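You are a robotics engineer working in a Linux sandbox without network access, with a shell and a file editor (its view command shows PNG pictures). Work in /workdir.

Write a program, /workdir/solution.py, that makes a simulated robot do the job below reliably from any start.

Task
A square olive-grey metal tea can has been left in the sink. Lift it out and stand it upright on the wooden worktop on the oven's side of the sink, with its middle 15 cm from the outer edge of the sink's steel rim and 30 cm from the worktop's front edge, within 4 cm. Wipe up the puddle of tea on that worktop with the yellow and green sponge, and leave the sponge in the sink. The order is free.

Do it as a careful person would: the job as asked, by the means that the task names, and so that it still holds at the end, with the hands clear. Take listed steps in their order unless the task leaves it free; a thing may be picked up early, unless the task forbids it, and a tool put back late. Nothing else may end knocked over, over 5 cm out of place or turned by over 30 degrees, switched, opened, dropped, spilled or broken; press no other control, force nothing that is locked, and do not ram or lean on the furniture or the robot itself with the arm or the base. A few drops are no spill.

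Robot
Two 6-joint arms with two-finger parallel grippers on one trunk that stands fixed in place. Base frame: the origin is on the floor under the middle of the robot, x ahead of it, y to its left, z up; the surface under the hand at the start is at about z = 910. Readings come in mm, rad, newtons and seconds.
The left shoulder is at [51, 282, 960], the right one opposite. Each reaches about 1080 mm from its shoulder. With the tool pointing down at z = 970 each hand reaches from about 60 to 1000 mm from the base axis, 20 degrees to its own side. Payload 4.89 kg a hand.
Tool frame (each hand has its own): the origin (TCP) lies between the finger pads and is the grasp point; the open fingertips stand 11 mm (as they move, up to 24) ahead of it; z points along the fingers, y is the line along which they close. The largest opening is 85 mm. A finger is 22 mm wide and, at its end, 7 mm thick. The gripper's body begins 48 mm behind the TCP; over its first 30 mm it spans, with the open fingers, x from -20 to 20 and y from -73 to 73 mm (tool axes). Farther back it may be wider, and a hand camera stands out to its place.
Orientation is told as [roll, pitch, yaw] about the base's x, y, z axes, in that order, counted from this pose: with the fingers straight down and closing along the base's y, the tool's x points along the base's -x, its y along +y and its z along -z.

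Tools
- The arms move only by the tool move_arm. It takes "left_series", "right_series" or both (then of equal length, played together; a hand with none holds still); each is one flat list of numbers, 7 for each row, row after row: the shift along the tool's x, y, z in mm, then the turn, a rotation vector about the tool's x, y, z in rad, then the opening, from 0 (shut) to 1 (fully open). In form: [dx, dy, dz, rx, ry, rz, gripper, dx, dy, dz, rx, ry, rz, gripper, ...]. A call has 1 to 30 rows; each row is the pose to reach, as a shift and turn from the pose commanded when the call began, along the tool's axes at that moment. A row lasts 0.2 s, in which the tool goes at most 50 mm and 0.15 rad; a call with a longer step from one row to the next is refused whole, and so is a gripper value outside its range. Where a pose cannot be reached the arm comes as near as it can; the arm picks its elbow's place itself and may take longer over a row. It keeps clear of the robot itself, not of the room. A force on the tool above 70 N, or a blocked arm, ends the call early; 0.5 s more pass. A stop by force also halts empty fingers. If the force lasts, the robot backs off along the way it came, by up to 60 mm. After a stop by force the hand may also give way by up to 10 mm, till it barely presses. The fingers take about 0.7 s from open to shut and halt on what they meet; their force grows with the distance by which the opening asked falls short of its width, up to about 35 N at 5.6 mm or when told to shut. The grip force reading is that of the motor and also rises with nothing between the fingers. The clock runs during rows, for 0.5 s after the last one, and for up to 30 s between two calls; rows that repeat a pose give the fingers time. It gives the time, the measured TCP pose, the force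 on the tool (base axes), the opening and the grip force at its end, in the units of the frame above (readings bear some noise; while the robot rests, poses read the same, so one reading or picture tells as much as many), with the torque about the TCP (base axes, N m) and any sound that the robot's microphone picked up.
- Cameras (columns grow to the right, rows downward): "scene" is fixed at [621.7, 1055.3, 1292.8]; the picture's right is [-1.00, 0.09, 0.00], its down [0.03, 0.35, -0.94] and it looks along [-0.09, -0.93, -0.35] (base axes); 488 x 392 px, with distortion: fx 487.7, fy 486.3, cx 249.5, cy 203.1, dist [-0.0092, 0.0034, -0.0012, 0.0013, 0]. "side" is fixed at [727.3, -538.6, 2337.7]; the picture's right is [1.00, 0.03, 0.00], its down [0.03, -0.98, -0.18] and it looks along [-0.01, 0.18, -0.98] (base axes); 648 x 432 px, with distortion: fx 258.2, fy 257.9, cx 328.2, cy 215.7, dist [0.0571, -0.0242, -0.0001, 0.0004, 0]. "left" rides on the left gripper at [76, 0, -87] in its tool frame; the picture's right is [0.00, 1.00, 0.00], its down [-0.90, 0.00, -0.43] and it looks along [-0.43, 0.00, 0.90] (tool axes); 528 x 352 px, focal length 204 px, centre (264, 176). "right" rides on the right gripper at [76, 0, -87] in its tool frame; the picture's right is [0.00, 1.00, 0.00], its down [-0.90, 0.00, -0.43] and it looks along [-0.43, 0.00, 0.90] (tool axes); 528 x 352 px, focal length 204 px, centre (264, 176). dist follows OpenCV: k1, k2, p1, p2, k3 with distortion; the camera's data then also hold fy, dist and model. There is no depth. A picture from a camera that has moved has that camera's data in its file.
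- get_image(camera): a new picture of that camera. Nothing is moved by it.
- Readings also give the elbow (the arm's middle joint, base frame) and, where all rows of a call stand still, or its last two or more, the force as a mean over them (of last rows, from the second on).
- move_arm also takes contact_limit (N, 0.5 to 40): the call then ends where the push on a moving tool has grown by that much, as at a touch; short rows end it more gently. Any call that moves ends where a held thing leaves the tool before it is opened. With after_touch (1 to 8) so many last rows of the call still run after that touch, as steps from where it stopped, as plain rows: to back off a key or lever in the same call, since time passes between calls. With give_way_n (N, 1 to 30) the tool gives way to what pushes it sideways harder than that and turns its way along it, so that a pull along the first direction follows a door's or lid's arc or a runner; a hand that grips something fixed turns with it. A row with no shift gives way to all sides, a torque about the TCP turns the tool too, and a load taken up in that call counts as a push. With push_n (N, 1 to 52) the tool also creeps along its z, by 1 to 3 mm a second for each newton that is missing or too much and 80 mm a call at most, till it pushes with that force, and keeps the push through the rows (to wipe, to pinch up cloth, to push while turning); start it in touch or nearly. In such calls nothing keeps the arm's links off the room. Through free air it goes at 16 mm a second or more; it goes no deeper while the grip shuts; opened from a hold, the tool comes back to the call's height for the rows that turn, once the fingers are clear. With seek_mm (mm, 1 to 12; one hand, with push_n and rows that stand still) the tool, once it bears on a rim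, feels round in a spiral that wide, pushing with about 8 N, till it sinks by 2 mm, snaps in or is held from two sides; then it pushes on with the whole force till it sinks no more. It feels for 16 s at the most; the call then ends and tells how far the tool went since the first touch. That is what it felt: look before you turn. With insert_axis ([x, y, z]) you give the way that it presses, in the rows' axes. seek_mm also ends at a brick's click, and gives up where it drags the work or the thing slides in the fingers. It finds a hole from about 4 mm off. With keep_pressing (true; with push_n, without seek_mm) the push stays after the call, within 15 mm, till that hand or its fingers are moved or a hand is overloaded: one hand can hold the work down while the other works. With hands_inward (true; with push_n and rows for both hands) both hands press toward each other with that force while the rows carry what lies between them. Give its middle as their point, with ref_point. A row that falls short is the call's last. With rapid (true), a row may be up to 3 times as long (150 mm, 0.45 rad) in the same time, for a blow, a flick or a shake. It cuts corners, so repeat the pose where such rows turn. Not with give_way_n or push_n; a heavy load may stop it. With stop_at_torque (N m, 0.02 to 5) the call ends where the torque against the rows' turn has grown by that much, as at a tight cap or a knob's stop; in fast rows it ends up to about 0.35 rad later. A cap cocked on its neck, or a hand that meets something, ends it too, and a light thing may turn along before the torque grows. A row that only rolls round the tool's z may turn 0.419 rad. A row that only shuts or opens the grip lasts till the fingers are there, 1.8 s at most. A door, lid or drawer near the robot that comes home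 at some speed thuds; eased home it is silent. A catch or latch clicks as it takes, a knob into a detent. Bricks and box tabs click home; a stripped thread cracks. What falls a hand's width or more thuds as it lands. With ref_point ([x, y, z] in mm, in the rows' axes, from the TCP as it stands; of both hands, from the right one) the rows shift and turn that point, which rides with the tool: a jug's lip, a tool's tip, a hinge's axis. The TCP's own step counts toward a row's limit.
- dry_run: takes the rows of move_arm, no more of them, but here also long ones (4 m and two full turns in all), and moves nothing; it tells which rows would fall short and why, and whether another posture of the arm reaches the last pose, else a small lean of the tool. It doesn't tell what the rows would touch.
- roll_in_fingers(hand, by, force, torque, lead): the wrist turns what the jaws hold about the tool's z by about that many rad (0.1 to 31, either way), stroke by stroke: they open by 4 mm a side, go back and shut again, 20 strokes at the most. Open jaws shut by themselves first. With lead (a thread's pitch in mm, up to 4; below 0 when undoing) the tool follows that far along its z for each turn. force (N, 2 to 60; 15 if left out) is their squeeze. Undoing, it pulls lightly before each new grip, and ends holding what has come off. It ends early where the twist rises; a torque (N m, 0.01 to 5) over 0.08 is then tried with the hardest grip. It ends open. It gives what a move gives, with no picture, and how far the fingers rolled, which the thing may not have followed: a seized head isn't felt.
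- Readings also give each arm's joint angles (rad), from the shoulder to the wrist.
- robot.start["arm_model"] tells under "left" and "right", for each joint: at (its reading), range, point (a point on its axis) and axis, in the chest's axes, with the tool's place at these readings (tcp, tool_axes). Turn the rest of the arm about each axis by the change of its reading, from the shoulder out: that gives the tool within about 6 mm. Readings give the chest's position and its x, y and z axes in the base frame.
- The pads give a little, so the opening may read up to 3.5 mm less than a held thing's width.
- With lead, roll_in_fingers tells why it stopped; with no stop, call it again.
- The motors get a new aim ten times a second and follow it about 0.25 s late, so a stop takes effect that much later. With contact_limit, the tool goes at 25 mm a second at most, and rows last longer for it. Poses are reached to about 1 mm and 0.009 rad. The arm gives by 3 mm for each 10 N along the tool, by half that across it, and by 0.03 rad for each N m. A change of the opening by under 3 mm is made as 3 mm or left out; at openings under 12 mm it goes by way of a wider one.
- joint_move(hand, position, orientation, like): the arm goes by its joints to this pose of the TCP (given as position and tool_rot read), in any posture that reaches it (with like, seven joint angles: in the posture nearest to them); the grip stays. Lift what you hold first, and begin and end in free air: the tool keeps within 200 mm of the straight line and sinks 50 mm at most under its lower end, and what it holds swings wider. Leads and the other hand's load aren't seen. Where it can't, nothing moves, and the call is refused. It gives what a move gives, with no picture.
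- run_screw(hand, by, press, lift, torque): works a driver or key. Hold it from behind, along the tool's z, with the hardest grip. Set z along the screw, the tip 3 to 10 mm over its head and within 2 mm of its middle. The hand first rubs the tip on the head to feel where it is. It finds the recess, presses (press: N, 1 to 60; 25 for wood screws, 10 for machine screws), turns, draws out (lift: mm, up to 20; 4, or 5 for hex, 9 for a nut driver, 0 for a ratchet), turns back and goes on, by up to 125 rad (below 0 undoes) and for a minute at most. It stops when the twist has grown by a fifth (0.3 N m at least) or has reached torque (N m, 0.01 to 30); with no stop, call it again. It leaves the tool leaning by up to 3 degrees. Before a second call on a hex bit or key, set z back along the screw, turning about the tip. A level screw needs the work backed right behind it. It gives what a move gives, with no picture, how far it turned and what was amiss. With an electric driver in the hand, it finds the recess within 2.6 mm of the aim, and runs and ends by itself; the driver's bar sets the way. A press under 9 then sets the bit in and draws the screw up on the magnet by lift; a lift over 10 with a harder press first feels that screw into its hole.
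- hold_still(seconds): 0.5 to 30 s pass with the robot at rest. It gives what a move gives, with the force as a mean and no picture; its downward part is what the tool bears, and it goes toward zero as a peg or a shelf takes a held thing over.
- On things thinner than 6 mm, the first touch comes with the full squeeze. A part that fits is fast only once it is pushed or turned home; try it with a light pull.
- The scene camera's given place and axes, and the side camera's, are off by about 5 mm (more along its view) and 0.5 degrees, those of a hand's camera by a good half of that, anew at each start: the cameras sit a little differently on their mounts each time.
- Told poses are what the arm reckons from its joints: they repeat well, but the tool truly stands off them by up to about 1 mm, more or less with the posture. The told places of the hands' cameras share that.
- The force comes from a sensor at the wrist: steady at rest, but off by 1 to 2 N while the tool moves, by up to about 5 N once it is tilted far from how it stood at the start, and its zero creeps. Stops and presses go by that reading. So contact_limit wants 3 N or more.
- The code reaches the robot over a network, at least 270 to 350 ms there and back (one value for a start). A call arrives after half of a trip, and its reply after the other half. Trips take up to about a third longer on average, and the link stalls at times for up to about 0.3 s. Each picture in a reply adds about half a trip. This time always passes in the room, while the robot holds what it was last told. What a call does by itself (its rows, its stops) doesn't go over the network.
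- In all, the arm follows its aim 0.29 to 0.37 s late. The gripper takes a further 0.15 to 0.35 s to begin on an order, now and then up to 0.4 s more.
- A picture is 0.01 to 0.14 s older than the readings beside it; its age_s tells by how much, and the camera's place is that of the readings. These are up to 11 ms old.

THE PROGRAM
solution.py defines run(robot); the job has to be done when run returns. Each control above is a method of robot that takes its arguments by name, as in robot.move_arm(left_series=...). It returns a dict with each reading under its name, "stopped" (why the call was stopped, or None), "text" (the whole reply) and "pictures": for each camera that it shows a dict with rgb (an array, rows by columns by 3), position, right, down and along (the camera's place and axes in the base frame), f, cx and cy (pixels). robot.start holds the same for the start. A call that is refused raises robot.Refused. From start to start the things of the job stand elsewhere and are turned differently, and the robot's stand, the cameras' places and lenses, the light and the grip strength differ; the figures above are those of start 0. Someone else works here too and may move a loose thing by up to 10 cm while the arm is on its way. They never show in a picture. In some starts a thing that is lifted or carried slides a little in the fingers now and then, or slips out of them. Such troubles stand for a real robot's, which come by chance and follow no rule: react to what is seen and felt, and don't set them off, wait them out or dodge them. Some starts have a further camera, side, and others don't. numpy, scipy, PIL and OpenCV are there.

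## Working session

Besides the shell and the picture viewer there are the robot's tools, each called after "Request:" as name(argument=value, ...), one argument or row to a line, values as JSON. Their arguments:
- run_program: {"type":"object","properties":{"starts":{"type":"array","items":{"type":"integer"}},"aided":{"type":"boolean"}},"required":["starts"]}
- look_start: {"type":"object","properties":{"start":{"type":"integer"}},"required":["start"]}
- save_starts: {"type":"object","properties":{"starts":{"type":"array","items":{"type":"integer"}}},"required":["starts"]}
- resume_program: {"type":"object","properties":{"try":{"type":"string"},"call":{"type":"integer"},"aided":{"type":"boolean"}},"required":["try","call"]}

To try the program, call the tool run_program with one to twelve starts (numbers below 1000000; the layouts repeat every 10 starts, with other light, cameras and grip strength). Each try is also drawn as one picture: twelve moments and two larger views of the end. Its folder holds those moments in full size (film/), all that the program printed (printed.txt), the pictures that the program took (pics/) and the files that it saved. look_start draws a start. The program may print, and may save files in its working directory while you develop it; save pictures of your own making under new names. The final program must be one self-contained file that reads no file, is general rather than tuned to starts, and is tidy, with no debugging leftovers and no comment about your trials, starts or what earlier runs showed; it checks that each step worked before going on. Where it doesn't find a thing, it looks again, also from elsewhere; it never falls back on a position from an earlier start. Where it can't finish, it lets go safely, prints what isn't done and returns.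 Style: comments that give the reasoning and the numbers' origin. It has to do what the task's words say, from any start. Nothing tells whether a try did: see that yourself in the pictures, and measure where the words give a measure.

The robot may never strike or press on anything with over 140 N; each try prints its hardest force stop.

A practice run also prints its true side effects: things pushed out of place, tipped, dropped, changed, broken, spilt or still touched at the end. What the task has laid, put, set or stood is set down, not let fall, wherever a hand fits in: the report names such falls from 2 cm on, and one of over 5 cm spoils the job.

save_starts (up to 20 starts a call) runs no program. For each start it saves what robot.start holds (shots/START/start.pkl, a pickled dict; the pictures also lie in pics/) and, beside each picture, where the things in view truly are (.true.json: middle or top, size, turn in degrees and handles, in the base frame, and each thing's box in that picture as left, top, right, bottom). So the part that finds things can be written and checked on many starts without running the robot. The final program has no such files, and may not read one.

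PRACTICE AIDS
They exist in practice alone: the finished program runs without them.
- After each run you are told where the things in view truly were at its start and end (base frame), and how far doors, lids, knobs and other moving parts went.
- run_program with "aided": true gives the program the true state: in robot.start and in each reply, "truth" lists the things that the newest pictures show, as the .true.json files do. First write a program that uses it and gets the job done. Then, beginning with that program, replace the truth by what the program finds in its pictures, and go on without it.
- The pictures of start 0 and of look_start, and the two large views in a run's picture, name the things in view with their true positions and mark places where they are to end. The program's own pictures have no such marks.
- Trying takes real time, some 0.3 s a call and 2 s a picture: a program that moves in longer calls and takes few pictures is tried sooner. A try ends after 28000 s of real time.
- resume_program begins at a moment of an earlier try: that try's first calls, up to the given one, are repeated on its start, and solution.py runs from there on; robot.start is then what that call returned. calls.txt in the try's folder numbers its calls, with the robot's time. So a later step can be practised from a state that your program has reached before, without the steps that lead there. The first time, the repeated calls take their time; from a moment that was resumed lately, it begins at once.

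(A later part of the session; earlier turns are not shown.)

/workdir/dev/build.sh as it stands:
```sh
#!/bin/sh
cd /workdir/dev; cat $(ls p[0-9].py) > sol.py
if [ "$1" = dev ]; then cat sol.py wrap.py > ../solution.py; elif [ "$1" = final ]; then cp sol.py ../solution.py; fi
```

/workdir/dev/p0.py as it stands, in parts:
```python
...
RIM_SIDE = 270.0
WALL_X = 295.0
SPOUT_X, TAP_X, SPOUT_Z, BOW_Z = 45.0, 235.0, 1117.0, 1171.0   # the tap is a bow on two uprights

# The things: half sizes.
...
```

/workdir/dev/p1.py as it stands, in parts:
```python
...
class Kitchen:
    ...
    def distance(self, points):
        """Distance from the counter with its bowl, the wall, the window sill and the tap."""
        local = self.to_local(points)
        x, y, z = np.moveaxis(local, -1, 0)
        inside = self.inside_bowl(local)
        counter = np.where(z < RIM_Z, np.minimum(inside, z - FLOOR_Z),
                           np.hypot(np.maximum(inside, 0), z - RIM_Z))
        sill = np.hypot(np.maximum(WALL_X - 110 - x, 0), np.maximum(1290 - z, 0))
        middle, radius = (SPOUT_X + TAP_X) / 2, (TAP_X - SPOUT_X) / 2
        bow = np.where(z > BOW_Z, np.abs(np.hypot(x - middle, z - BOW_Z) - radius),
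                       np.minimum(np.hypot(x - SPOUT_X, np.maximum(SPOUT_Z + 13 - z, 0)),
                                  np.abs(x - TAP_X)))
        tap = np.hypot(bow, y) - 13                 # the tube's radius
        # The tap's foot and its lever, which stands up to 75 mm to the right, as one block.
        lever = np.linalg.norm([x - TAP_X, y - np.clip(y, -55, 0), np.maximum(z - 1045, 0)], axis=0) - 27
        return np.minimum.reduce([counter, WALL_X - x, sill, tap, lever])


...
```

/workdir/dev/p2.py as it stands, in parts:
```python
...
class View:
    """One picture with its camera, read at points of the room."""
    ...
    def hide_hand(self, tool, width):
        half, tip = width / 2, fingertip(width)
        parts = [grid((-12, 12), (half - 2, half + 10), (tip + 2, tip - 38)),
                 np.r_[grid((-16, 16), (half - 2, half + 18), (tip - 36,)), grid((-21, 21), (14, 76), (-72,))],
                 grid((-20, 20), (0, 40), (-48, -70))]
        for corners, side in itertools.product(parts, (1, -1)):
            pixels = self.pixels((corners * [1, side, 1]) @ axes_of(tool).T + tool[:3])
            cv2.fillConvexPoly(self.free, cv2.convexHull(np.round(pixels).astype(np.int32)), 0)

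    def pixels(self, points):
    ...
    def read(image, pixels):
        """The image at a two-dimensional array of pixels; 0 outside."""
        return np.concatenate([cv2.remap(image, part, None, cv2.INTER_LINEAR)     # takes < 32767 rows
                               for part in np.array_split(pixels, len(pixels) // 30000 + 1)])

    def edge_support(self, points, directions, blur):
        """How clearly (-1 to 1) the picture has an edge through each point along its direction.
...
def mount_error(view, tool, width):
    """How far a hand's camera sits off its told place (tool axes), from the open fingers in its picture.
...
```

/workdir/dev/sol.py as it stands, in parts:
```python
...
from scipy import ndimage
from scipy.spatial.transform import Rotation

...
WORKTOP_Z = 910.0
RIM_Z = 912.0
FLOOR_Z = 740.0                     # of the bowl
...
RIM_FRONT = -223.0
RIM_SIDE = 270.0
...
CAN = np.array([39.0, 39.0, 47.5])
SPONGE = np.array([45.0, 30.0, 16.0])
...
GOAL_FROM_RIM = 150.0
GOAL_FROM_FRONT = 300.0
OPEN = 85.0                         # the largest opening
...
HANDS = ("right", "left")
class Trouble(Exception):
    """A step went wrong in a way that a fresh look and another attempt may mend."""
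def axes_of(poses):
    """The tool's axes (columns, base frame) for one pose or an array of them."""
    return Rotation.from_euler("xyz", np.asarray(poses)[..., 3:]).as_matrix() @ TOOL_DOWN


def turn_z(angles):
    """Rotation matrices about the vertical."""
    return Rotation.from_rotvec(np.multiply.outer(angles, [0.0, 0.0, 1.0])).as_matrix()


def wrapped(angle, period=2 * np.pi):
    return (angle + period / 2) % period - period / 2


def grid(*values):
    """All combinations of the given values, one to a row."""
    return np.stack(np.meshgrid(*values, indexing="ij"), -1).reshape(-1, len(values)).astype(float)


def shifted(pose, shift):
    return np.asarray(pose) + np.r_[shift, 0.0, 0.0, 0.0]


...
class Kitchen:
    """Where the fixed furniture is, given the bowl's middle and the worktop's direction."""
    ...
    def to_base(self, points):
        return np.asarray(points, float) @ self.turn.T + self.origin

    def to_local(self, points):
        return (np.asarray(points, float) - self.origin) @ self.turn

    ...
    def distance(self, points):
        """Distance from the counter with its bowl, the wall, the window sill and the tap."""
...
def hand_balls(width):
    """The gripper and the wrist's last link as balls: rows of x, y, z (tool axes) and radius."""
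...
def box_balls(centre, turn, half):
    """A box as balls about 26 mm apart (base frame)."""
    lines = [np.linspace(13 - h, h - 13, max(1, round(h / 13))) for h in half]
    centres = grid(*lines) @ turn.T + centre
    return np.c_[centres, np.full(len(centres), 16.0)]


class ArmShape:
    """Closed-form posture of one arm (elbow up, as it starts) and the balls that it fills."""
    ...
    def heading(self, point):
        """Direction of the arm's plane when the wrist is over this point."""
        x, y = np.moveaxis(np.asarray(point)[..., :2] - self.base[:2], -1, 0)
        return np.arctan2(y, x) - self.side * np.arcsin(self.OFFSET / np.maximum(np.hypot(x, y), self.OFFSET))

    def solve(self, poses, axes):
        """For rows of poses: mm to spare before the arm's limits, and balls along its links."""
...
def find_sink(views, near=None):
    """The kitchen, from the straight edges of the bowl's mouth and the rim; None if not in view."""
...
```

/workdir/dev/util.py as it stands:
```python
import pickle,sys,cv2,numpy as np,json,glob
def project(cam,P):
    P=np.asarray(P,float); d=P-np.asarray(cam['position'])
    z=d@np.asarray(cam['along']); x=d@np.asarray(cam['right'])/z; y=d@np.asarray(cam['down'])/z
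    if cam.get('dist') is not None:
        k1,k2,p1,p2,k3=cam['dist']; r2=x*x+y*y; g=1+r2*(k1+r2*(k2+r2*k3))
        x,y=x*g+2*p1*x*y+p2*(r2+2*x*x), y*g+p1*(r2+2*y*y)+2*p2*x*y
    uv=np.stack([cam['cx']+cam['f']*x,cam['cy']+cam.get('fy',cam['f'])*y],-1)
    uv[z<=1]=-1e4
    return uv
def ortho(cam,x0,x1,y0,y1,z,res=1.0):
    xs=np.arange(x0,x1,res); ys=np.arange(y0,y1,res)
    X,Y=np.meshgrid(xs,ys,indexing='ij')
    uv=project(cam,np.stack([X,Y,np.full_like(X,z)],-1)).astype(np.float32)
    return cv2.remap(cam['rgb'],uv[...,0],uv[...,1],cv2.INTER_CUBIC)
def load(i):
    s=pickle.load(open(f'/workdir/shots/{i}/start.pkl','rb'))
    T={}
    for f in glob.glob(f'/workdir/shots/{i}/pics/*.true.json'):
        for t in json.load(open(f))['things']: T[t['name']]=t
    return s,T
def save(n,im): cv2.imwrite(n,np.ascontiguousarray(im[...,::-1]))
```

View /workdir/dev/c.png

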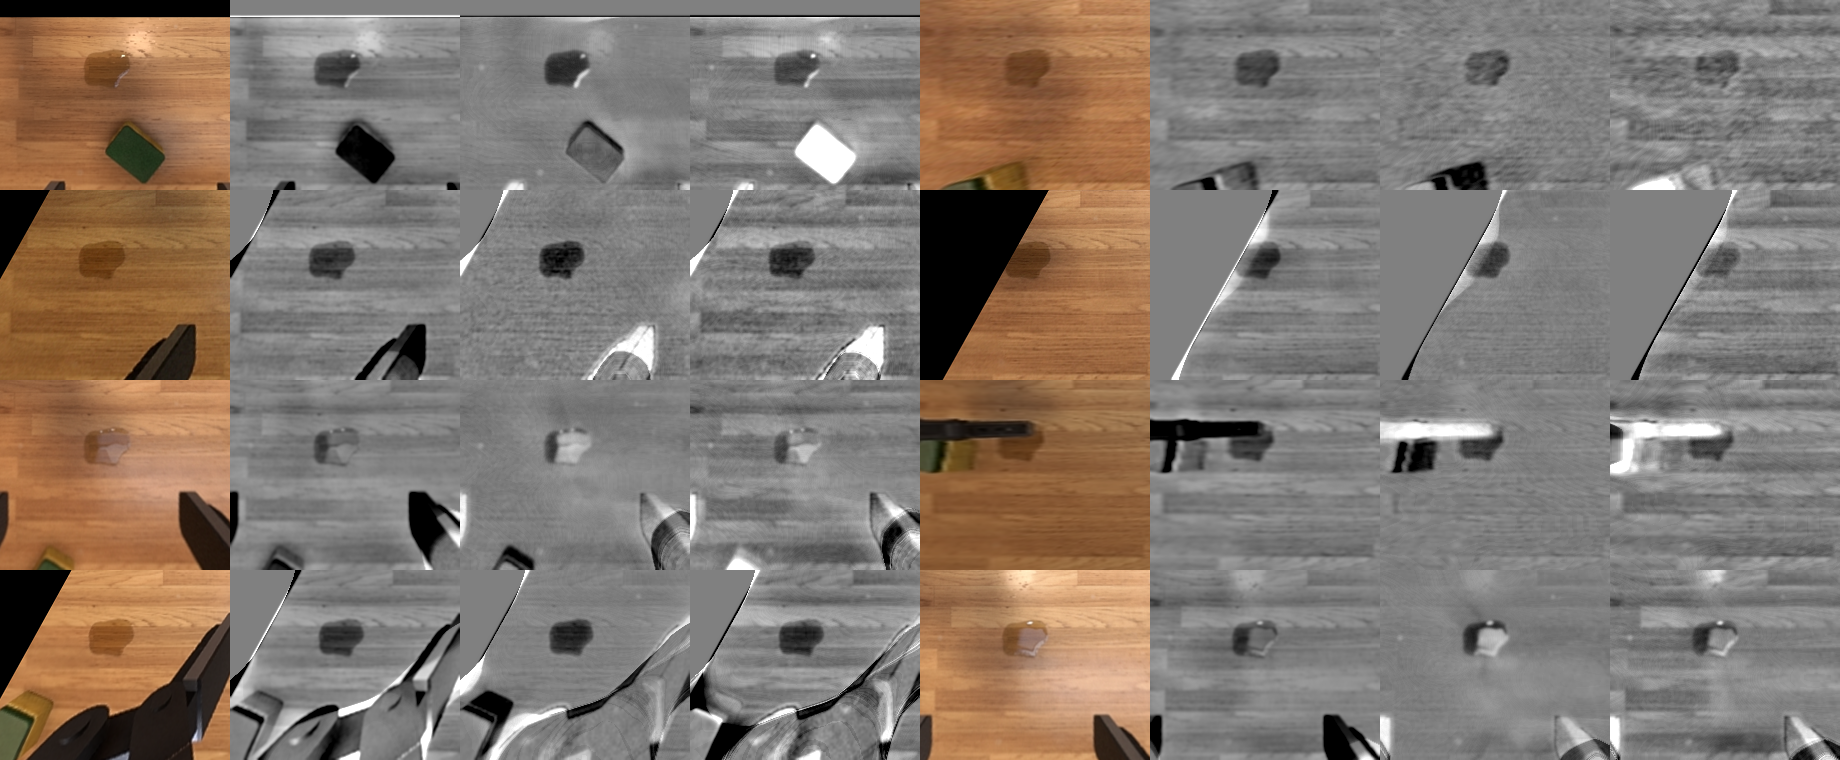

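```bash
cd /workdir/dev; cat > p3.py <<'E'


def find_front_edge(views, kitchen):
    """x of the worktop's front edge: the clearest long line ahead of the rim, or None."""
    xs = np.arange(RIM_FRONT - 160, RIM_FRONT - 20)
    lines = kitchen.to_base(grid(xs, np.arange(-700, 200, 10), [WORKTOP_Z])).reshape(len(xs), -1, 3)
    total, count = 0, 0
    for view in views:
        _, free = view.edge_support(lines, kitchen.turn[:, 1], 0)
        near, far = (view.read(view.log, view.pixels(lines + way * kitchen.turn[:, 0])) for way in (-4, 4))
        total, count = total + (np.linalg.norm(far - near, axis=2) * free).sum(1), count + free.sum(1)
    contrast = total / np.maximum(count, 20)
    return xs[np.argmax(contrast)], contrast.max()


def find_sponge(views, kitchen):
    for view in views:
        pass


def find_can(views, kitchen, near=None):
    pass


def find_tea(views, kitchen):
    pass
E
cat > p4.py <<'E'


# ---------------------------------------------------------------------------------------- moving

CAMERA = np.array([76.0, 0.0, -87.0])       # on the hand, in tool axes; then its right, down and view
CAMERA_AXES = np.array([[0, 1, 0], [-0.902, 0, -0.431], [-0.431, 0, 0.902]]).T
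NOTHING = np.zeros((0, 4))


def pose_distance(a, b):
    """How far apart poses are, with 100 mm (about the camera's arm) for each rad."""
    return np.linalg.norm((a - b) * [1, 1, 1, 100, 100, 100], axis=-1)


class Arm:
    """One arm: knows its pose, opening and load, finds free ways and moves along them."""

    MARGIN = 25.0       # kept from everything on the way: covers errors of the model and of tracking

    def __init__(self, robot, hand):
        self.robot, self.hand, self.shape = robot, hand, ArmShape(robot.start, hand)
        self.reply = robot.start
        self.pose = self.told = np.r_[self.reading("position"), self.reading("tool_rot")]
        self.opening = OPEN
        self.load = NOTHING     # balls of what it holds, in tool axes
        self.kitchen = None
        self.mount = mount_error(View(robot.start["pictures"][hand]), self.told, self.reading("width"))

    def reading(self, name):
        return self.reply[f"{self.hand}_{name}"]

    def view(self, picture=None):
        picture = picture or self.robot.get_image(camera=self.hand)["pictures"][self.hand]
        view = View(picture, self.told, self.reading("width"), self.mount)
        view.hide(self.load[:, :3] @ axes_of(self.told).T + self.told[:3], 22)
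        return view

    def room(self, poses, things=NOTHING, load=None):
        """For each pose, the mm to spare toward furniture, things (balls) and the arm's limits."""
        poses = np.atleast_2d(poses)
        axes = axes_of(poses)
        spare, centres, radii = self.shape.solve(poses, axes)
        balls = np.r_[hand_balls(OPEN), self.load if load is None else load]
        centres = np.concatenate([centres, balls[:, :3] @ axes.transpose(0, 2, 1) + poses[:, None, :3]], 1)
        radii = np.r_[radii, balls[:, 3]]
        gaps = self.kitchen.distance(centres)
        if len(things):
            apart = cdist(centres.reshape(-1, 3), things[:, :3]) - things[:, 3]
            gaps = np.minimum(gaps, apart.min(1).reshape(gaps.shape))
        return np.minimum(spare, (gaps - radii).min(1))

    def route(self, start, end, things, load=None):
        """The shortest free way of up to three straight legs, as its corners; None if there is none."""
        ends = np.array([start, end])
        room_at_ends = self.room(ends, things, load)

        def free(a, b):
            poses = np.linspace(a, b, int(pose_distance(a, b) / 12) + 2)
            # An end that lies in a tight place asks for less room near it.
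            needed = (room_at_ends - 2 + 0.15 * pose_distance(poses[:, None], ends)).min(1)
            return (self.room(poses, things, load) >= np.minimum(needed, self.MARGIN)).all()

        if free(start, end):
            return [end]
        # Corners to choose from: round both ends, above them and toward the robot, in any
        # orientation between theirs. A load that is level at both ends thus stays level.
        random = np.random.default_rng(0)
        corners = start + np.clip(random.uniform(-0.5, 1.5, (900, 1)), 0, 1) * (end - start)
        corners[:, :3] = start[:3] + np.clip(random.uniform(-0.5, 1.5, (900, 1)), 0, 1) * (end - start)[:3]
        corners[:, :3] += random.uniform([-280, -170, -120], [60, 170, 300], (900, 3)) * random.random((900, 1))
        corners = corners[self.room(corners, things, load) > self.MARGIN]
        corners = corners[np.argsort(pose_distance(corners[:, None], ends).sum(1))][:300]
        first, last = [], []
        for corner in corners:
            reached, leads_on = free(start, corner), free(corner, end)
            if reached and leads_on:
                return [corner, end]
            first += [corner] * int(reached)
            last += [corner] * int(leads_on)
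        pairs = sorted(itertools.product(first, last), key=lambda pair: sum(
            pose_distance(np.array([start, *pair]), np.array([*pair, end]))))
        return next(([a, b, end] for a, b in pairs[:400] if free(a, b)), None)

    def line(self, target, speed=180.0, **options):
        """Go straight to the pose. Gives True if a contact_limit among the options ended the move."""
        start = self.pose
        # Rows last 0.2 s and may turn 0.15 rad; a load is turned at half that rate.
        turn = np.linalg.norm(target[3:] - start[3:]) / (0.07 if len(self.load) else 0.12)
        count = int(max(np.linalg.norm(target[:3] - start[:3]) / (0.2 * speed), turn)) + 1
        # Half steps at both ends ease the start and the stop.
        shares = np.r_[np.arange(0.5, count), count] / count
        poses = start + shares[:, None] * (target - start)
        for part in np.array_split(poses, len(poses) // 24 + 1):     # so under half a turn a call
            axes = axes_of(self.pose)
            rows = np.c_[(part[:, :3] - self.pose[:3]) @ axes,
                         Rotation.from_matrix(axes.T @ axes_of(part)).as_rotvec(),
                         np.full(len(part), self.opening / OPEN)]
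            if self.play(rows, part[-1], **options):
                return True
        if pose_distance(self.told, target) > 8:
            raise Trouble(f"the {self.hand} hand didn't get where it was sent")
        return False

    def play(self, rows, aim, **options):
        before = self.pose
        self.reply = self.robot.move_arm(**{f"{self.hand}_series": np.ravel(rows).tolist()}, **options)
        self.told = np.r_[self.reading("position"), self.reading("tool_rot")]
        stopped = self.reply["stopped"]
        if stopped:     # somewhere between the two poses
            aim = min(np.linspace(before, aim, 20), key=lambda pose: pose_distance(
                pose, np.r_[self.told[:5], pose[5] + wrapped(self.told[5] - pose[5])]))
        self.told[5] = aim[5] + wrapped(self.told[5] - aim[5])
        # Rows count from the commanded pose, which isn't told: it is the aim, unless the arm fell short.
        off = stopped or pose_distance(self.told, aim) > 4
        self.pose = self.told.copy() if off else aim + 0.3 * (self.told - aim)
        if stopped and "as much as was asked" not in stopped:
            raise Trouble(stopped)
        return bool(stopped)

    def grip(self, opening):
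        self.opening = opening
        self.play([0, 0, 0, 0, 0, 0, opening / OPEN], self.pose)

    def travel(self, target, things, speed=180.0):
        corners = self.route(self.pose, target, things)
        if corners is None:
            raise Trouble(f"no free way for the {self.hand} hand")
        for corner in corners:
            self.line(corner, speed)

    def carry(self, balls, pose=None):
        """The balls (base frame) in the axes of the tool at this pose, or where it is."""
        pose = self.pose if pose is None else pose
        return np.c_[(balls[:, :3] - pose[:3]) @ axes_of(pose), balls[:, 3]]

    def first_reached(self, poses, costs, things):
        """Go to the cheapest of the poses that has a free way to it; False if none has."""
        for pose in poses[np.argsort(costs)[:6]]:
            corners = self.route(self.pose, pose, things)
            if corners is not None:
                for corner in corners:
                    self.line(corner)
                return True
        return False

    def look_at(self, point, distance, yaw, things, across=0.0):
        """A view of the point from about this distance and heading, or None if the arm can't get one.

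        With across, the point is put that far off the picture's middle (a tangent), beside a load.
        """
        lean = (0.0,) if len(self.load) else np.radians([-30, -15, 0, 15])
        choices = grid(distance * np.array([0.85, 1, 1.2]), lean, np.radians(np.arange(-90, 91, 15)),
                       (-2 * np.pi, 0, 2 * np.pi))
        poses = np.zeros((len(choices), 6))
        poses[:, 3:5] = self.pose[3:5] if len(self.load) else 0
        poses[:, 4] += choices[:, 1]
        poses[:, 5] = self.kitchen.yaw + yaw + choices[:, 2] + choices[:, 3]
        # A little above the picture's middle, since the fingers fill its lower corners.
        ray = CAMERA_AXES @ [across, -0.1, 1] / np.hypot(across, 1)
        poses[:, :3] = point - np.einsum("nij,nj->ni", axes_of(poses), CAMERA + choices[:, :1] * ray)
        costs = np.abs(choices[:, 0] / distance - 1) + np.abs(choices[:, 1]) + np.abs(choices[:, 2])
        fits = self.room(poses, things) > self.MARGIN
        return self.view() if self.first_reached(poses[fits], costs[fits], things) else None

    def park(self, things):
        """Draw back to the arm's own side, in front of the counter, out of the other arm's way."""
        self.travel(np.array([300, -480 * self.shape.side, 1200, 0, 0, 0.0]), things)
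E
python3 - <<'E'
s=open('/workdir/dev/p2.py').read()
s=s.replace('''            pixels = self.pixels((corners * [1, side, 1]) @ axes_of(tool).T + tool[:3])
            cv2.fillConvexPoly(self.free, cv2.convexHull(np.round(pixels).astype(np.int32)), 0)
''','''            self.hide((corners * [1, side, 1]) @ axes_of(tool).T + tool[:3])

    def hide(self, points, margin=0):
        """Mark as not free what lies behind the hull of the points, grown by the margin."""
        if len(points):
            pixels = self.pixels(points[:, None] + margin * np.r_[np.eye(3), -np.eye(3)]).reshape(-1, 2)
            cv2.fillConvexPoly(self.free, cv2.convexHull(np.round(pixels).astype(np.int32)), 0)
''')
open('/workdir/dev/p2.py','w').write(s)
s=open('/workdir/dev/p0.py').read()
s=s.replace("from scipy.spatial.transform","from scipy.spatial.distance import cdist\nfrom scipy.spatial.transform")
open('/workdir/dev/p0.py','w').write(s)
E
./build.sh; cat > t_ik.py <<'E'
from util import *
import sol
for i in (0,7,8):
    s,T=load(i)
    for h in sol.HANDS:
        a=sol.ArmShape(s,h); p=np.r_[s[h+'_position'],s[h+'_tool_rot']][None]
        sp,c,r=a.solve(p,sol.axes_of(p)); print(h,sp.round(),c[0,16].round(),s[h+'_elbow'],a.heading(p[0]).round(3),s[h+'_joint angles'][0], (c[0,8]-[0,0,960]).round(), s['arm_model'][h]['point'][4])
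    k=sol.Kitchen(*T['sink bowl inside']['top'][:2],0)
for i in range(20):
    s,T=load(i); k=sol.Kitchen(*T['sink bowl inside']['top'][:2],0)
    print(sol.find_front_edge([sol.View(s['pictures'][h],np.r_[s[h+'_position'],s[h+'_tool_rot']]) for h in sol.HANDS],k))
E
python3 t_ik.py
```

```text
right [235.] [  59. -420. 1385.] [57.1, -413.1, 1384.9] 0.168 0.168 [ 445. -355.  422.] [443.9, -348.0, 422.2]
left [268.] [  15.  423. 1383.] [15.1, 416.2, 1382.9] -0.064 0.065 [407. 398. 417.] [406.0, 390.8, 416.8]
right [272.] [  27. -418. 1384.] [27.1, -411.0, 1383.9] -0.07 -0.07 [ 417. -445.  402.] [417.7, -438.3, 401.9]
left [183.] [  71.  415. 1385.] [69.0, 408.1, 1385.0] -0.414 0.415 [426. 259. 482.] [423.7, 252.1, 482.2]
right [214.] [  43. -408. 1385.] [47.0, -402.0, 1384.2] -0.611 -0.611 [ 362. -631.  468.] [366.0, -626.0, 468.4]
left [170.] [ 132.  374. 1376.] [128.0, 368.0, 1376.0] -0.568 0.569 [462. 163. 427.] [458.5, 157.1, 427.3]
(np.float64(-302.0), np.float64(8.599439493815105))
(np.float64(-334.0), np.float64(7.521046652722714))
(np.float64(-354.0), np.float64(7.584185321514423))
(np.float64(-371.0), np.float64(7.575576410060975))
(np.float64(-358.0), np.float64(7.427665596577659))
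(np.float64(-255.0), np.float64(4.306626953125))
(np.float64(-344.0), np.float64(4.2230116745521284))
(np.float64(-355.0), np.float64(7.781823409231086))
(np.float64(-310.0), np.float64(0.9097930363246373))
(np.float64(-313.0), np.float64(0.6973298249421296))
(np.float64(-315.0), np.float64(8.822926240808824))
(np.float64(-359.0), np.float64(3.01296142578125))
(np.float64(-349.0), np.float64(4.318909164546996))
(np.float64(-311.0), np.float64(8.541501252547555))
(np.float64(-358.0), np.float64(4.309805862991898))
(np.float64(-354.0), np.float64(3.611687528170072))
(np.float64(-277.0), np.float64(3.180577512647285))
(np.float64(-291.0), np.float64(8.712462454131156))
(np.float64(-319.0), np.float64(0.7917377909675973))
(np.float64(-383.0), np.float64(2.675028162678396))
```

```bash
cd /workdir/dev; cat > p3.py <<'E'


def find_front_edge(views, kitchen):
    """x of the worktop's front edge, the clearest long line ahead of the rim; None if not in view."""
    xs = np.arange(RIM_FRONT - 160, RIM_FRONT - 20)
    lines = kitchen.to_base(grid(xs, np.arange(-700, 200, 10), [WORKTOP_Z])).reshape(len(xs), -1, 3)
    total, count = 0, 0
    for view in views:
        sides = [view.pixels(lines + way * kitchen.turn[:, 0]) for way in (-4, 4)]
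        free = np.minimum(*[view.read(view.free, side) for side in sides]) > 0.99
        step = np.linalg.norm(view.read(view.log, sides[0]) - view.read(view.log, sides[1]), axis=2)
        total, count = total + (step * free).sum(1), count + free.sum(1)
    contrast = total / np.maximum(count, 20)
    return xs[np.argmax(contrast)] if contrast.max() > 0.3 else None    # the grain's lines stay below that


class Box:
    """The can or the sponge where it was seen: its middle, its yaw and its half sizes as it lies."""

    def __init__(self, centre, yaw, half):
        self.centre, self.yaw, self.half = np.array(centre, float), yaw, half

    def balls(self):
        return box_balls(self.centre, turn_z(self.yaw), self.half)

    def in_sink(self):
        return self.centre[2] < RIM_Z


def find_sponge(views, kitchen, near=None):
    pass


def find_can(views, kitchen, near=None):
    pass


def find_tea(views, kitchen):
    pass
E
cat > p5.py <<'E'


# --------------------------------------------------------------------------------------- the job

class Handling:
    """How one of the two things is found and held."""

    def __init__(self, name, find, symmetry, depth, squeeze, rolls, speed):
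        self.name, self.find = name, find
        self.symmetry = symmetry    # it looks the same after this turn
        self.depth = depth          # of the TCP under its top
        self.squeeze = squeeze      # the opening asked
        self.rolls = rolls          # sideways leans of the hand that it puts up with
        self.speed = speed          # of carrying, mm/s


# The pads lie along the can's top 35 mm and are told to shut, for the full force. The sponge is
# pinched from 60 to 44 mm across its middle; the fingertips then stay 8 mm above its underside.
THE_CAN = Handling("can", find_can, np.pi / 2, 22.0, 0.0, (0.0,), 120.0)
THE_SPONGE = Handling("sponge", find_sponge, np.pi, 3.0, 44.0, (0.0, -0.2, 0.2), 150.0)
HOVER = 65.0    # the last look is from this far back along the fingers
LIFT = 40.0     # a thing is lifted and lowered straight for this far: more than the sponge's height


def backed_off(poses, by):
    """The poses drawn back along the fingers."""
    poses = np.array(poses, float)
    poses[..., :3] -= by * axes_of(poses)[..., 2]
    return poses


class Job:
    def __init__(self, robot):
        self.robot = robot
        self.arms = {hand: Arm(robot, hand) for hand in HANDS}
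        self.active = None
        self.kitchen = self.goal = None
        self.seen = {THE_CAN: None, THE_SPONGE: None}
        self.tea = None         # points of the worktop that are wet; None until that is known
        self.wiped = False

    # ---- looking

    def things(self, but=None):
        """Balls of the can and the sponge, where they were last seen."""
        return np.concatenate([NOTHING] + [box.balls() for kind, box in self.seen.items()
                                           if box is not None and kind is not but])

    def use(self, hand):
        """The arm of that hand, with the other one out of its way."""
        if hand != self.active:
            self.arms["left" if hand == "right" else "right"].park(self.things())
            self.active = hand
        return self.arms[hand]

    def set_kitchen(self, kitchen):
        self.kitchen = kitchen
        for arm in self.arms.values():
            arm.kitchen = kitchen

    def nearest_hand(self, point):
        return min(HANDS, key=lambda hand: np.linalg.norm(self.arms[hand].shape.base[:2] - point[:2]))

    def look(self, hand, spots):
        """Views of spots, each a point in the kitchen's frame, a distance and a heading."""
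        arm = self.use(hand)
        views = [arm.look_at(self.kitchen.to_base(point), distance, yaw, self.things())
                 for point, distance, yaw in spots]
        return [view for view in views if view is not None]

    def look_into_sink(self, again=False):
        # From two sides, so that the fingers or the rim hide no corner in both views.
        spots = ([((0, 60, 790), 330, 0.8), ((0, -60, 790), 330, -0.8)] if again else
                 [((0, -100, 790), 360, 0.0), ((0, 100, 790), 360, 0.0)])
        return self.look(self.nearest_hand(self.kitchen.origin), spots)

    def look_over_worktop(self, again=False):
        spots = ([((50, -720, WORKTOP_Z), 420, 0.0), ((50, -430, WORKTOP_Z), 420, -1.0)] if again else
                 [((-100, -430, WORKTOP_Z), 380, 0.0), ((-80, -740, WORKTOP_Z), 400, -0.7)])
        return self.look("right", spots)

    def survey(self):
        start = self.robot.start["pictures"]
        views = [arm.view(start[hand]) for hand, arm in self.arms.items()]
        self.set_kitchen(find_sink(views + [View(start["scene"])])[0])
        self.set_kitchen(find_sink(views, self.kitchen)[0])
        sink = self.look_into_sink()
        self.set_kitchen(find_sink(views + sink, self.kitchen)[0])
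        self.seen[THE_CAN] = find_can(sink, self.kitchen)
        top = self.look_over_worktop()
        front = find_front_edge(views + sink + top, self.kitchen)
        self.goal = self.kitchen.to_base([front + GOAL_FROM_FRONT, -RIM_SIDE - GOAL_FROM_RIM, WORKTOP_Z])
        self.seen[THE_SPONGE] = find_sponge(top, self.kitchen)
        self.tea = find_tea(top, self.kitchen)
        self.look("right", [(self.kitchen.to_local(self.tea.mean(0)), 250, yaw) for yaw in (-1.0, 0.0)])

    # ---- planning

    def set_down_pose(self, arm, kind, spots, grasp, load):
        """The best pose in which a load that was taken with this grasp rests on one of the spots.

        Gives its merit and the pose. The merit is the room to spare, up to 30 mm, less a little
        for turning and for standing close to the other thing.
        """
        box, things = self.seen[kind], self.things(but=kind)
        choices = grid(np.arange(len(spots)), np.radians(np.arange(-270, 271, 15)))
        poses = np.tile(np.r_[0, 0, 2 * box.half[2] - kind.depth, 0, grasp[4], 0], (len(choices), 1))
        poses[:, :3] += spots[choices[:, 0].astype(int)]
        poses[:, 5] = self.kitchen.yaw + choices[:, 1]
        room = np.minimum(arm.room(shifted(poses, [0, 0, LIFT]), things, load),
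                          arm.room(backed_off(poses, HOVER), things, NOTHING))
        # Down there the fingertips are meant to be near the surface: only the rest needs room.
        room = np.minimum(room, arm.room(shifted(poses, [0, 0, 22]), things, NOTHING))
        merit = np.minimum(room, 30) - 2 * np.abs(poses[:, 5] - grasp[5])
        if len(things):
            merit -= 0.05 * np.maximum(200 - cdist(poses[:, :2], things[:, :2]).min(1), 0)
        merit[room < 8] = -np.inf
        return merit.max(), poses[np.argmax(merit)]

    def grasps(self, arm, kind):
        """The grasps for which the arm has room, with their merits: leaning counts against them."""
        box, things = self.seen[kind], self.things(but=kind)
        yaws = wrapped(box.yaw, kind.symmetry) + np.arange(-2 * np.pi, 2.1 * np.pi, kind.symmetry)
        angles = grid(kind.rolls, np.radians(np.arange(-40, 41, 10)), yaws)
        poses = np.c_[np.tile(box.centre + [0, 0, box.half[2] - kind.depth], (len(angles), 1)), angles]
        room = np.minimum.reduce([arm.room(stage, things, NOTHING) for stage in (
            shifted(poses, [0, 0, 22 if kind is THE_SPONGE else 0]), backed_off(poses, HOVER),
            shifted(poses, [0, 0, LIFT]))])
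        merits = (np.minimum(room, 30) - 20 * np.abs(angles[:, 1]) - 60 * np.abs(angles[:, 0])
                  - 2 * np.abs(angles[:, 2] - arm.shape.heading(box.centre)))
        return poses[room > 4], merits[room > 4]

    def plan(self, kind, stops, hands=HANDS):
        """Hand and grasp with which the thing can be taken to one spot of each stop in turn, or None."""
        options = []
        for hand in hands:
            arm, onward = self.arms[hand], {}
            for grasp, merit in zip(*self.grasps(arm, kind)):
                if grasp[4] not in onward:      # with any yaw it sits the same in the hand
                    level = grasp * [1, 1, 1, 0, 1, 1]
                    load = arm.carry(self.seen[kind].balls(), level)
                    onward[grasp[4]] = sum(self.set_down_pose(arm, kind, spots, level, load)[0] for spots in stops)
                options.append((merit + onward[grasp[4]], hand, grasp))
        for merit, hand, grasp in sorted(options, key=lambda option: -option[0])[:8]:
            arm = self.arms[hand]
            if merit > -np.inf and arm.route(arm.pose, backed_off(grasp, HOVER), self.things()) is not None:
                return hand, grasp
        return None

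    def sink_spots(self):
        return self.kitchen.to_base(grid(np.arange(-120, 121, 30), np.arange(-160, 161, 40), [FLOOR_Z]))

    # ---- handling

    def pick(self, arm, kind, grasp):
        arm.travel(backed_off(grasp, HOVER), self.things())
        planned = self.seen[kind]
        box = self.seen[kind] = kind.find([arm.view()], self.kitchen, planned)
        grasp = grasp + np.r_[box.centre - planned.centre, 0, 0, wrapped(box.yaw - planned.yaw, kind.symmetry)]
        arm.line(backed_off(grasp, HOVER - 10), 100)
        kind.find([arm.view()], self.kitchen, planned)
        if arm.line(grasp, 25, contact_limit=6):
            raise Trouble(f"a finger met the {kind.name}")
        arm.grip(kind.squeeze)
        arm.load = arm.carry(box.balls(), grasp * [1, 1, 1, 0, 1, 1])
        arm.line(shifted(grasp, [0, 0, LIFT]), 60)
        arm.view()
        arm.line(arm.pose * [1, 1, 1, 0, 1, 1])

    def put(self, arm, kind, spots):
        _, pose = self.set_down_pose(arm, kind, spots, arm.pose, arm.load)
        arm.travel(shifted(pose, [0, 0, LIFT]), self.things(but=kind), kind.speed)
        arm.view()
        arm.line(shifted(pose, [0, 0, -12]), 20, contact_limit=3.5)
        arm.grip(OPEN)
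        arm.load = NOTHING
        box = self.seen[kind]
        self.seen[kind] = Box(pose[:3] + [0, 0, kind.depth - box.half[2]], pose[5], box.half)
        arm.line(backed_off(arm.pose, HOVER), 80)
        self.seen[kind] = kind.find([arm.view()], self.kitchen, self.seen[kind])

    def wipe(self, arm):
        things = self.things(but=THE_SPONGE)
        middle = self.tea.mean(0)
        _, pose = self.set_down_pose(arm, THE_SPONGE, middle[None], arm.pose, arm.load)
        turn = turn_z(pose[5])
        tea = (self.tea - middle) @ turn
        low, high = tea.min(0), tea.max(0)
        xs = np.linspace(low[0] + 10, high[0] - 10, int((high[0] - low[0] - 20) / 45) + 2)
        ends = [low[1] - 40, high[1] + 40]
        path = [shifted(pose, turn @ [x, y, 0]) for k, x in enumerate(xs) for y in ends[::(-1) ** k]]
        arm.travel(shifted(path[0], [0, 0, LIFT]), things, THE_SPONGE.speed)
        arm.line(shifted(path[0], [0, 0, -5]), 20, contact_limit=3.5)
        z = arm.pose[2] - 2
        arm.line(np.r_[path[0][:2], z, path[0][3:]])
        for corner in path[1:]:
            arm.line(np.r_[corner[:2], z, corner[3:]], 70)
        arm.line(shifted(arm.pose, [0, 0, LIFT]), 80)
        for across in (-0.75, 0.75):
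            arm.look_at(middle, 250, -0.5, things, across)

    def work(self):
        self.survey()
        hand, grasp = self.plan(THE_SPONGE, [self.tea.mean(0)[None], self.sink_spots()])
        arm = self.use(hand)
        self.pick(arm, THE_SPONGE, grasp)
        self.wipe(arm)
        self.put(arm, THE_SPONGE, self.sink_spots())
        self.seen[THE_CAN] = find_can(self.look_into_sink(True), self.kitchen)
        hand, grasp = self.plan(THE_CAN, [self.goal[None]])
        arm = self.use(hand)
        self.pick(arm, THE_CAN, grasp)
        self.put(arm, THE_CAN, self.goal[None])
        self.look_over_worktop(True)
        self.look_into_sink()
        self.arms[self.active].park(self.things())


def run(robot):
    Job(robot).work()
E
python3 - <<'E'
s=open('/workdir/dev/p0.py').read()
open('/workdir/dev/p0.py','w').write(s)
E
cat > wrap.py <<'E'


# ---- development wrapper (aided data collection)
import pickle as _pk, time as _time, traceback as _tb
_LOG=[]; _T={}
class _Spy:
    def __init__(s,r):
        s.r=r; s.start=r.start; s.Refused=r.Refused; s.note(r.start); s.n=0
    def note(s,rep):
        for t in rep.get('truth',[]): _T[t['name']]=t
    def __getattr__(s,name):
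        f=getattr(s.r,name)
        def call(**kw):
            rep=f(**kw); s.note(rep); s.n+=1
            if name=='move_arm':
                h='left' if 'left_series' in kw else 'right'
                print(f"  #{s.n} t{rep['clock']} {h} {len(kw[h+'_series'])//7}r",rep[h+'_position'],rep[h+'_tool_rot'],'F',rep[h+'_ft_force'],'w',rep[h+'_width'],rep[h+'_grasp_force'],(rep['stopped'] or '')[:150],[l for l in rep['text'].split('\n') if 'sound' in l or 'heard' in l] or '')
            else: print(f"  #{s.n}",name,kw)
            return rep
        return call
_view=Arm.view
def _v(self,picture=None):
    picture=picture or self.robot.get_image(camera=self.hand)["pictures"][self.hand]
    _LOG.append(dict(n=self.robot.n,pic=picture,hand=self.hand,told=self.told.copy(),width=self.reading('width'),mount=self.mount,load=self.load,truth=dict(_T),kitchen=None if self.kitchen is None else (*self.kitchen.origin[:2],self.kitchen.yaw)))
    return _view(self,picture)
Arm.view=_v
if 1:
    def find_can(views,kitchen,near=None):
        t=_T['olive tea tin']; print('CAN',t['centre'],t['yaw'],t['tilt']); return Box(t['centre'],np.radians(t['yaw']),CAN)
    def find_sponge(views,kitchen,near=None):
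        t=_T['sponge']; C=np.array(t['corners']); e=max([C[1]-C[0],C[2]-C[1]],key=lambda v:np.hypot(*v[:2])); print('SPONGE',t['centre'])
        return Box(t['centre'],np.arctan2(e[1],e[0]),SPONGE)
    def find_tea(views,kitchen):
        return kitchen.to_base(grid((-210,-130),(-635,-535),[910]))
    THE_CAN.find=find_can; THE_SPONGE.find=find_sponge
_run=run
def run(robot):
    try: _run(_Spy(robot))
    except Exception: print(_tb.format_exc())
    finally: _pk.dump(_LOG,open('views.pkl','wb')); print('cpu',_time.process_time())
E
./build.sh dev; cat > fake.py <<'E'
"""A kinematic stand-in for the robot, to try the planning offline."""
from util import *
import sol,time
from scipy.spatial.transform import Rotation as Rot
def mk(i,sink=None):
    s,T=load(i)
    class R: start=s
    j=sol.Job(R); k=sol.Kitchen(*(sink or T['sink bowl inside']['top'][:2]),0); j.set_kitchen(k)
    j.goal=k.to_base([-13,-420,910]); j.tea=k.to_base(sol.grid((-210,-130),(-635,-535),[910]))
    t=T['olive tea tin']; j.seen[sol.THE_CAN]=sol.Box(t['centre'],np.radians(t['yaw']),sol.CAN)
    t=T['sponge']; C=np.array(t['corners']); e=max([C[1]-C[0],C[2]-C[1]],key=lambda v:np.hypot(*v[:2]))
    j.seen[sol.THE_SPONGE]=sol.Box(t['centre'],np.arctan2(e[1],e[0]),sol.SPONGE)
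    return j
def f(p): return np.r_[p[:3],np.degrees(p[3:])].round().astype(int)
if __name__=='__main__':
  for i in range(10):
    j=mk(i); print('==',i)
    for kind,stops in ((sol.THE_SPONGE,[j.tea.mean(0)[None],j.sink_spots()]),(sol.THE_CAN,[j.goal[None]])):
        t=time.time(); p=j.plan(kind,stops)
        if p is None: print(kind.name,'NONE'); continue
        h,g=p; a=j.arms[h]; lv=g*[1,1,1,0,1,1]; ld=a.carry(j.seen[kind].balls(),lv)
        print(kind.name,h,f(g),a.room(g,j.things(kind)).round(),[f(x) for x in a.route(a.pose,sol.backed_off(g,65),j.things())],round(time.time()-t,1))
        cur=sol.shifted(lv,[0,0,40])
        for sp in stops:
            m,pose=j.set_down_pose(a,kind,sp,cur,ld); t=time.time()
            r=a.route(cur,sol.shifted(pose,[0,0,40]),j.things(kind),ld); cur=sol.shifted(pose,[0,0,40])
            print('    ',round(m),None if r is None else [f(x) for x in r],round(time.time()-t,1))
        b=j.seen[kind]; j.seen[kind]=sol.Box(pose[:3]+[0,0,kind.depth-b.half[2]],pose[5],b.half)
E
python3 fake.py
```

```text
== 0
sponge NONE
can NONE
== 1
sponge NONE
can NONE
== 2
sponge NONE
can NONE
== 3
sponge NONE
can NONE
== 4
sponge NONE
can NONE
== 5
sponge NONE
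can NONE
== 6
sponge NONE
can NONE
== 7
sponge NONE
can NONE
== 8
sponge NONE
can NONE
== 9
sponge NONE
can NONE
```

```bash
cd /workdir/dev; python3 - <<'E'
s=open('p1.py').read()
s=s.replace('''        counter = np.where(z < RIM_Z, np.minimum(inside, z - FLOOR_Z),
                           np.hypot(np.maximum(inside, 0), z - RIM_Z))
''','''        beside = np.maximum.reduce([inside, CLEAR_X - x, 0 * x])
        counter = np.where(z < RIM_Z, np.minimum(np.maximum(inside, CLEAR_X - x), z - FLOOR_Z),
                           np.hypot(beside, z - RIM_Z))
''')
open('p1.py','w').write(s)
s=open('p0.py').read()
s=s.replace("WALL_X = 295.0\n","WALL_X = 295.0\nCLEAR_X = -370.0                    # ahead of the worktop and the handles under it\n")
open('p0.py','w').write(s)
E
./build.sh dev; python3 fake.py
```

```text
== 0
sponge left [ 624 -180  939    0    0   52] [15.] [array([ 624, -180, 1004,    0,    0,   52])] 5.3
     30 [array([ 473, -235,  979,    0,    0,   45])] 0.0
     30 None 1.7
can left [578 302 812   0   0  87] [43.] [array([578, 302, 878,   0,   0,  87])] 0.1
     30 [array([ 595,  168, 1036,    0,    0,   90]), array([ 630,  -70, 1023,    0,    0,   90])] 0.4
== 1
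sponge right [ 660 -503  939    0    0  -24] [15.] [array([ 660, -503, 1004,    0,    0,  -24])] 2.7
     30 [array([ 523, -235,  979,    0,    0,  -30])] 0.0
     27 [array([590, 188, 981,   0,   0, -30]), array([633, 230, 809,   0,   0, -30])] 0.4
can left [636 400 812   0   0  21] [31.] [array([636, 400, 878,   0,   0,  21])] 0.0
     30 [array([ 638,  182, 1032,    0,    0,   15]), array([ 680,  -70, 1023,    0,    0,   15])] 0.4
== 2
sponge right [ 757 -268  939    0    0   12] [15.] [array([ 757, -268, 1004,    0,    0,   12])] 3.8
     30 [array([ 523, -235,  979,    0,    0,   15])] 0.0
     27 [array([590, 188, 981,   0,   0,  30]), array([633, 230, 809,   0,   0,  30])] 0.4
can left [606 409 812   0   0 140] [40.] [array([606, 409, 878,   0,   0, 140])] 0.0
     29 [array([ 623,  187, 1032,    0,    0,  120]), array([ 680,  -70, 1023,    0,    0,  120])] 0.4
== 3
sponge NONE
can left [632 286 812   0 -20 -64] [26.] [array([622, 306, 874,   0, -20, -64])] 0.0
     30 [array([ 595,  323, 1045,    0,  -20,  -62]), array([ 680,   30, 1023,    0,  -20,  -60])] 0.4
== 4
sponge left [ 444 -363  939    0  -10  -68] [14.] [array([ 440, -353, 1003,    0,  -10,  -68])] 5.0
     30 [array([ 523, -185,  979,    0,  -10,  -75])] 0.0
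     26 [array([714, 237, 969,   0, -10, -45]), array([783, 280, 809,   0, -10, -45])] 0.4
can left [669 419 812   0 -10  26] [52.] [array([659, 414, 877,   0, -10,  26])] 0.0
     30 [array([ 655,  217, 1032,    0,  -10,   30]), array([ 680,  -20, 1023,    0,  -10,   30])] 0.4
== 5
sponge left [ 800 -153  939    0  -30  -65] [13.] [array([ 786, -124,  995,    0,  -30,  -65])] 4.8
     30 [array([ 523, -185,  979,    0,  -30,  -60])] 0.0
     30 [array([ 651,  178, 1017,    0,  -30,  -60]), array([783, 440, 809,   0, -30, -60])] 0.6
can left [612 251 812   0 -10 -75] [26.] [array([609, 262, 877,   0, -10, -75])] 0.1
     30 [array([ 590,  301, 1009,    0,  -10,  -75]), array([ 680,  -20, 1023,    0,  -10,  -75])] 0.4
== 6
sponge right [ 816 -351  939    0   10  -32] [14.] [array([ 826, -357, 1003,    0,   10,  -32])] 2.7
     30 [array([ 573, -235,  979,    0,   10,  -30])] 0.0
     26 None 1.3
can left [844 227 812   0 -10 -43] [31.] [array([836, 235, 877,   0, -10, -43])] 0.0
     30 [array([ 761,  245, 1019,    0,  -10,  -45]), array([ 730,  -70, 1023,    0,  -10,  -45])] 0.4
== 7
sponge right [ 593 -551  939    0    0  -83] [15.] [array([ 593, -551, 1004,    0,    0,  -83])] 2.6
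     30 [array([ 473, -285,  979,    0,    0,  -90])] 0.0
     26 [array([540, 138, 981,   0,   0, -90]), array([583, 180, 809,   0,   0, -90])] 0.5
can left [685 298 812   0 -20  16] [59.] [array([664, 292, 874,   0, -20,  16])] 0.1
     30 [array([ 638,  106, 1032,    0,  -20,   15]), array([ 630, -120, 1023,    0,  -20,   15])] 0.4
== 8
sponge right [  731 -1050   939     0   -20   -24] [13.] [array([  711, -1041,  1000,     0,   -20,   -24])] 2.4
     30 [array([ 573, -885,  979,    0,  -20,  -30])] 0.0
     30 [array([ 704, -463,  969,    0,  -20,  -30]), array([ 773, -420,  809,    0,  -20,  -30])] 0.5
can right [ 616 -238  812    0   30   11] [24.] [array([ 620, -279,  908,    0,   14,    5]), array([ 648, -232,  869,    0,   30,   11])] 0.4
     29 None 1.3
== 9
sponge right [ 589 -426  939    0    0 -102] [15.] [array([ 589, -426, 1004,    0,    0, -102])] 4.1
     30 [array([ 573, -285,  979,    0,    0, -105])] 0.0
     28 [array([ 640,  138,  981,    0,    0, -105]), array([ 683,  180,  809,    0,    0, -105])] 0.5
can left [862 268 812   0 -30 -40] [17.] [array([837, 289, 869,   0, -30, -40])] 0.1
     30 None 1.2
```

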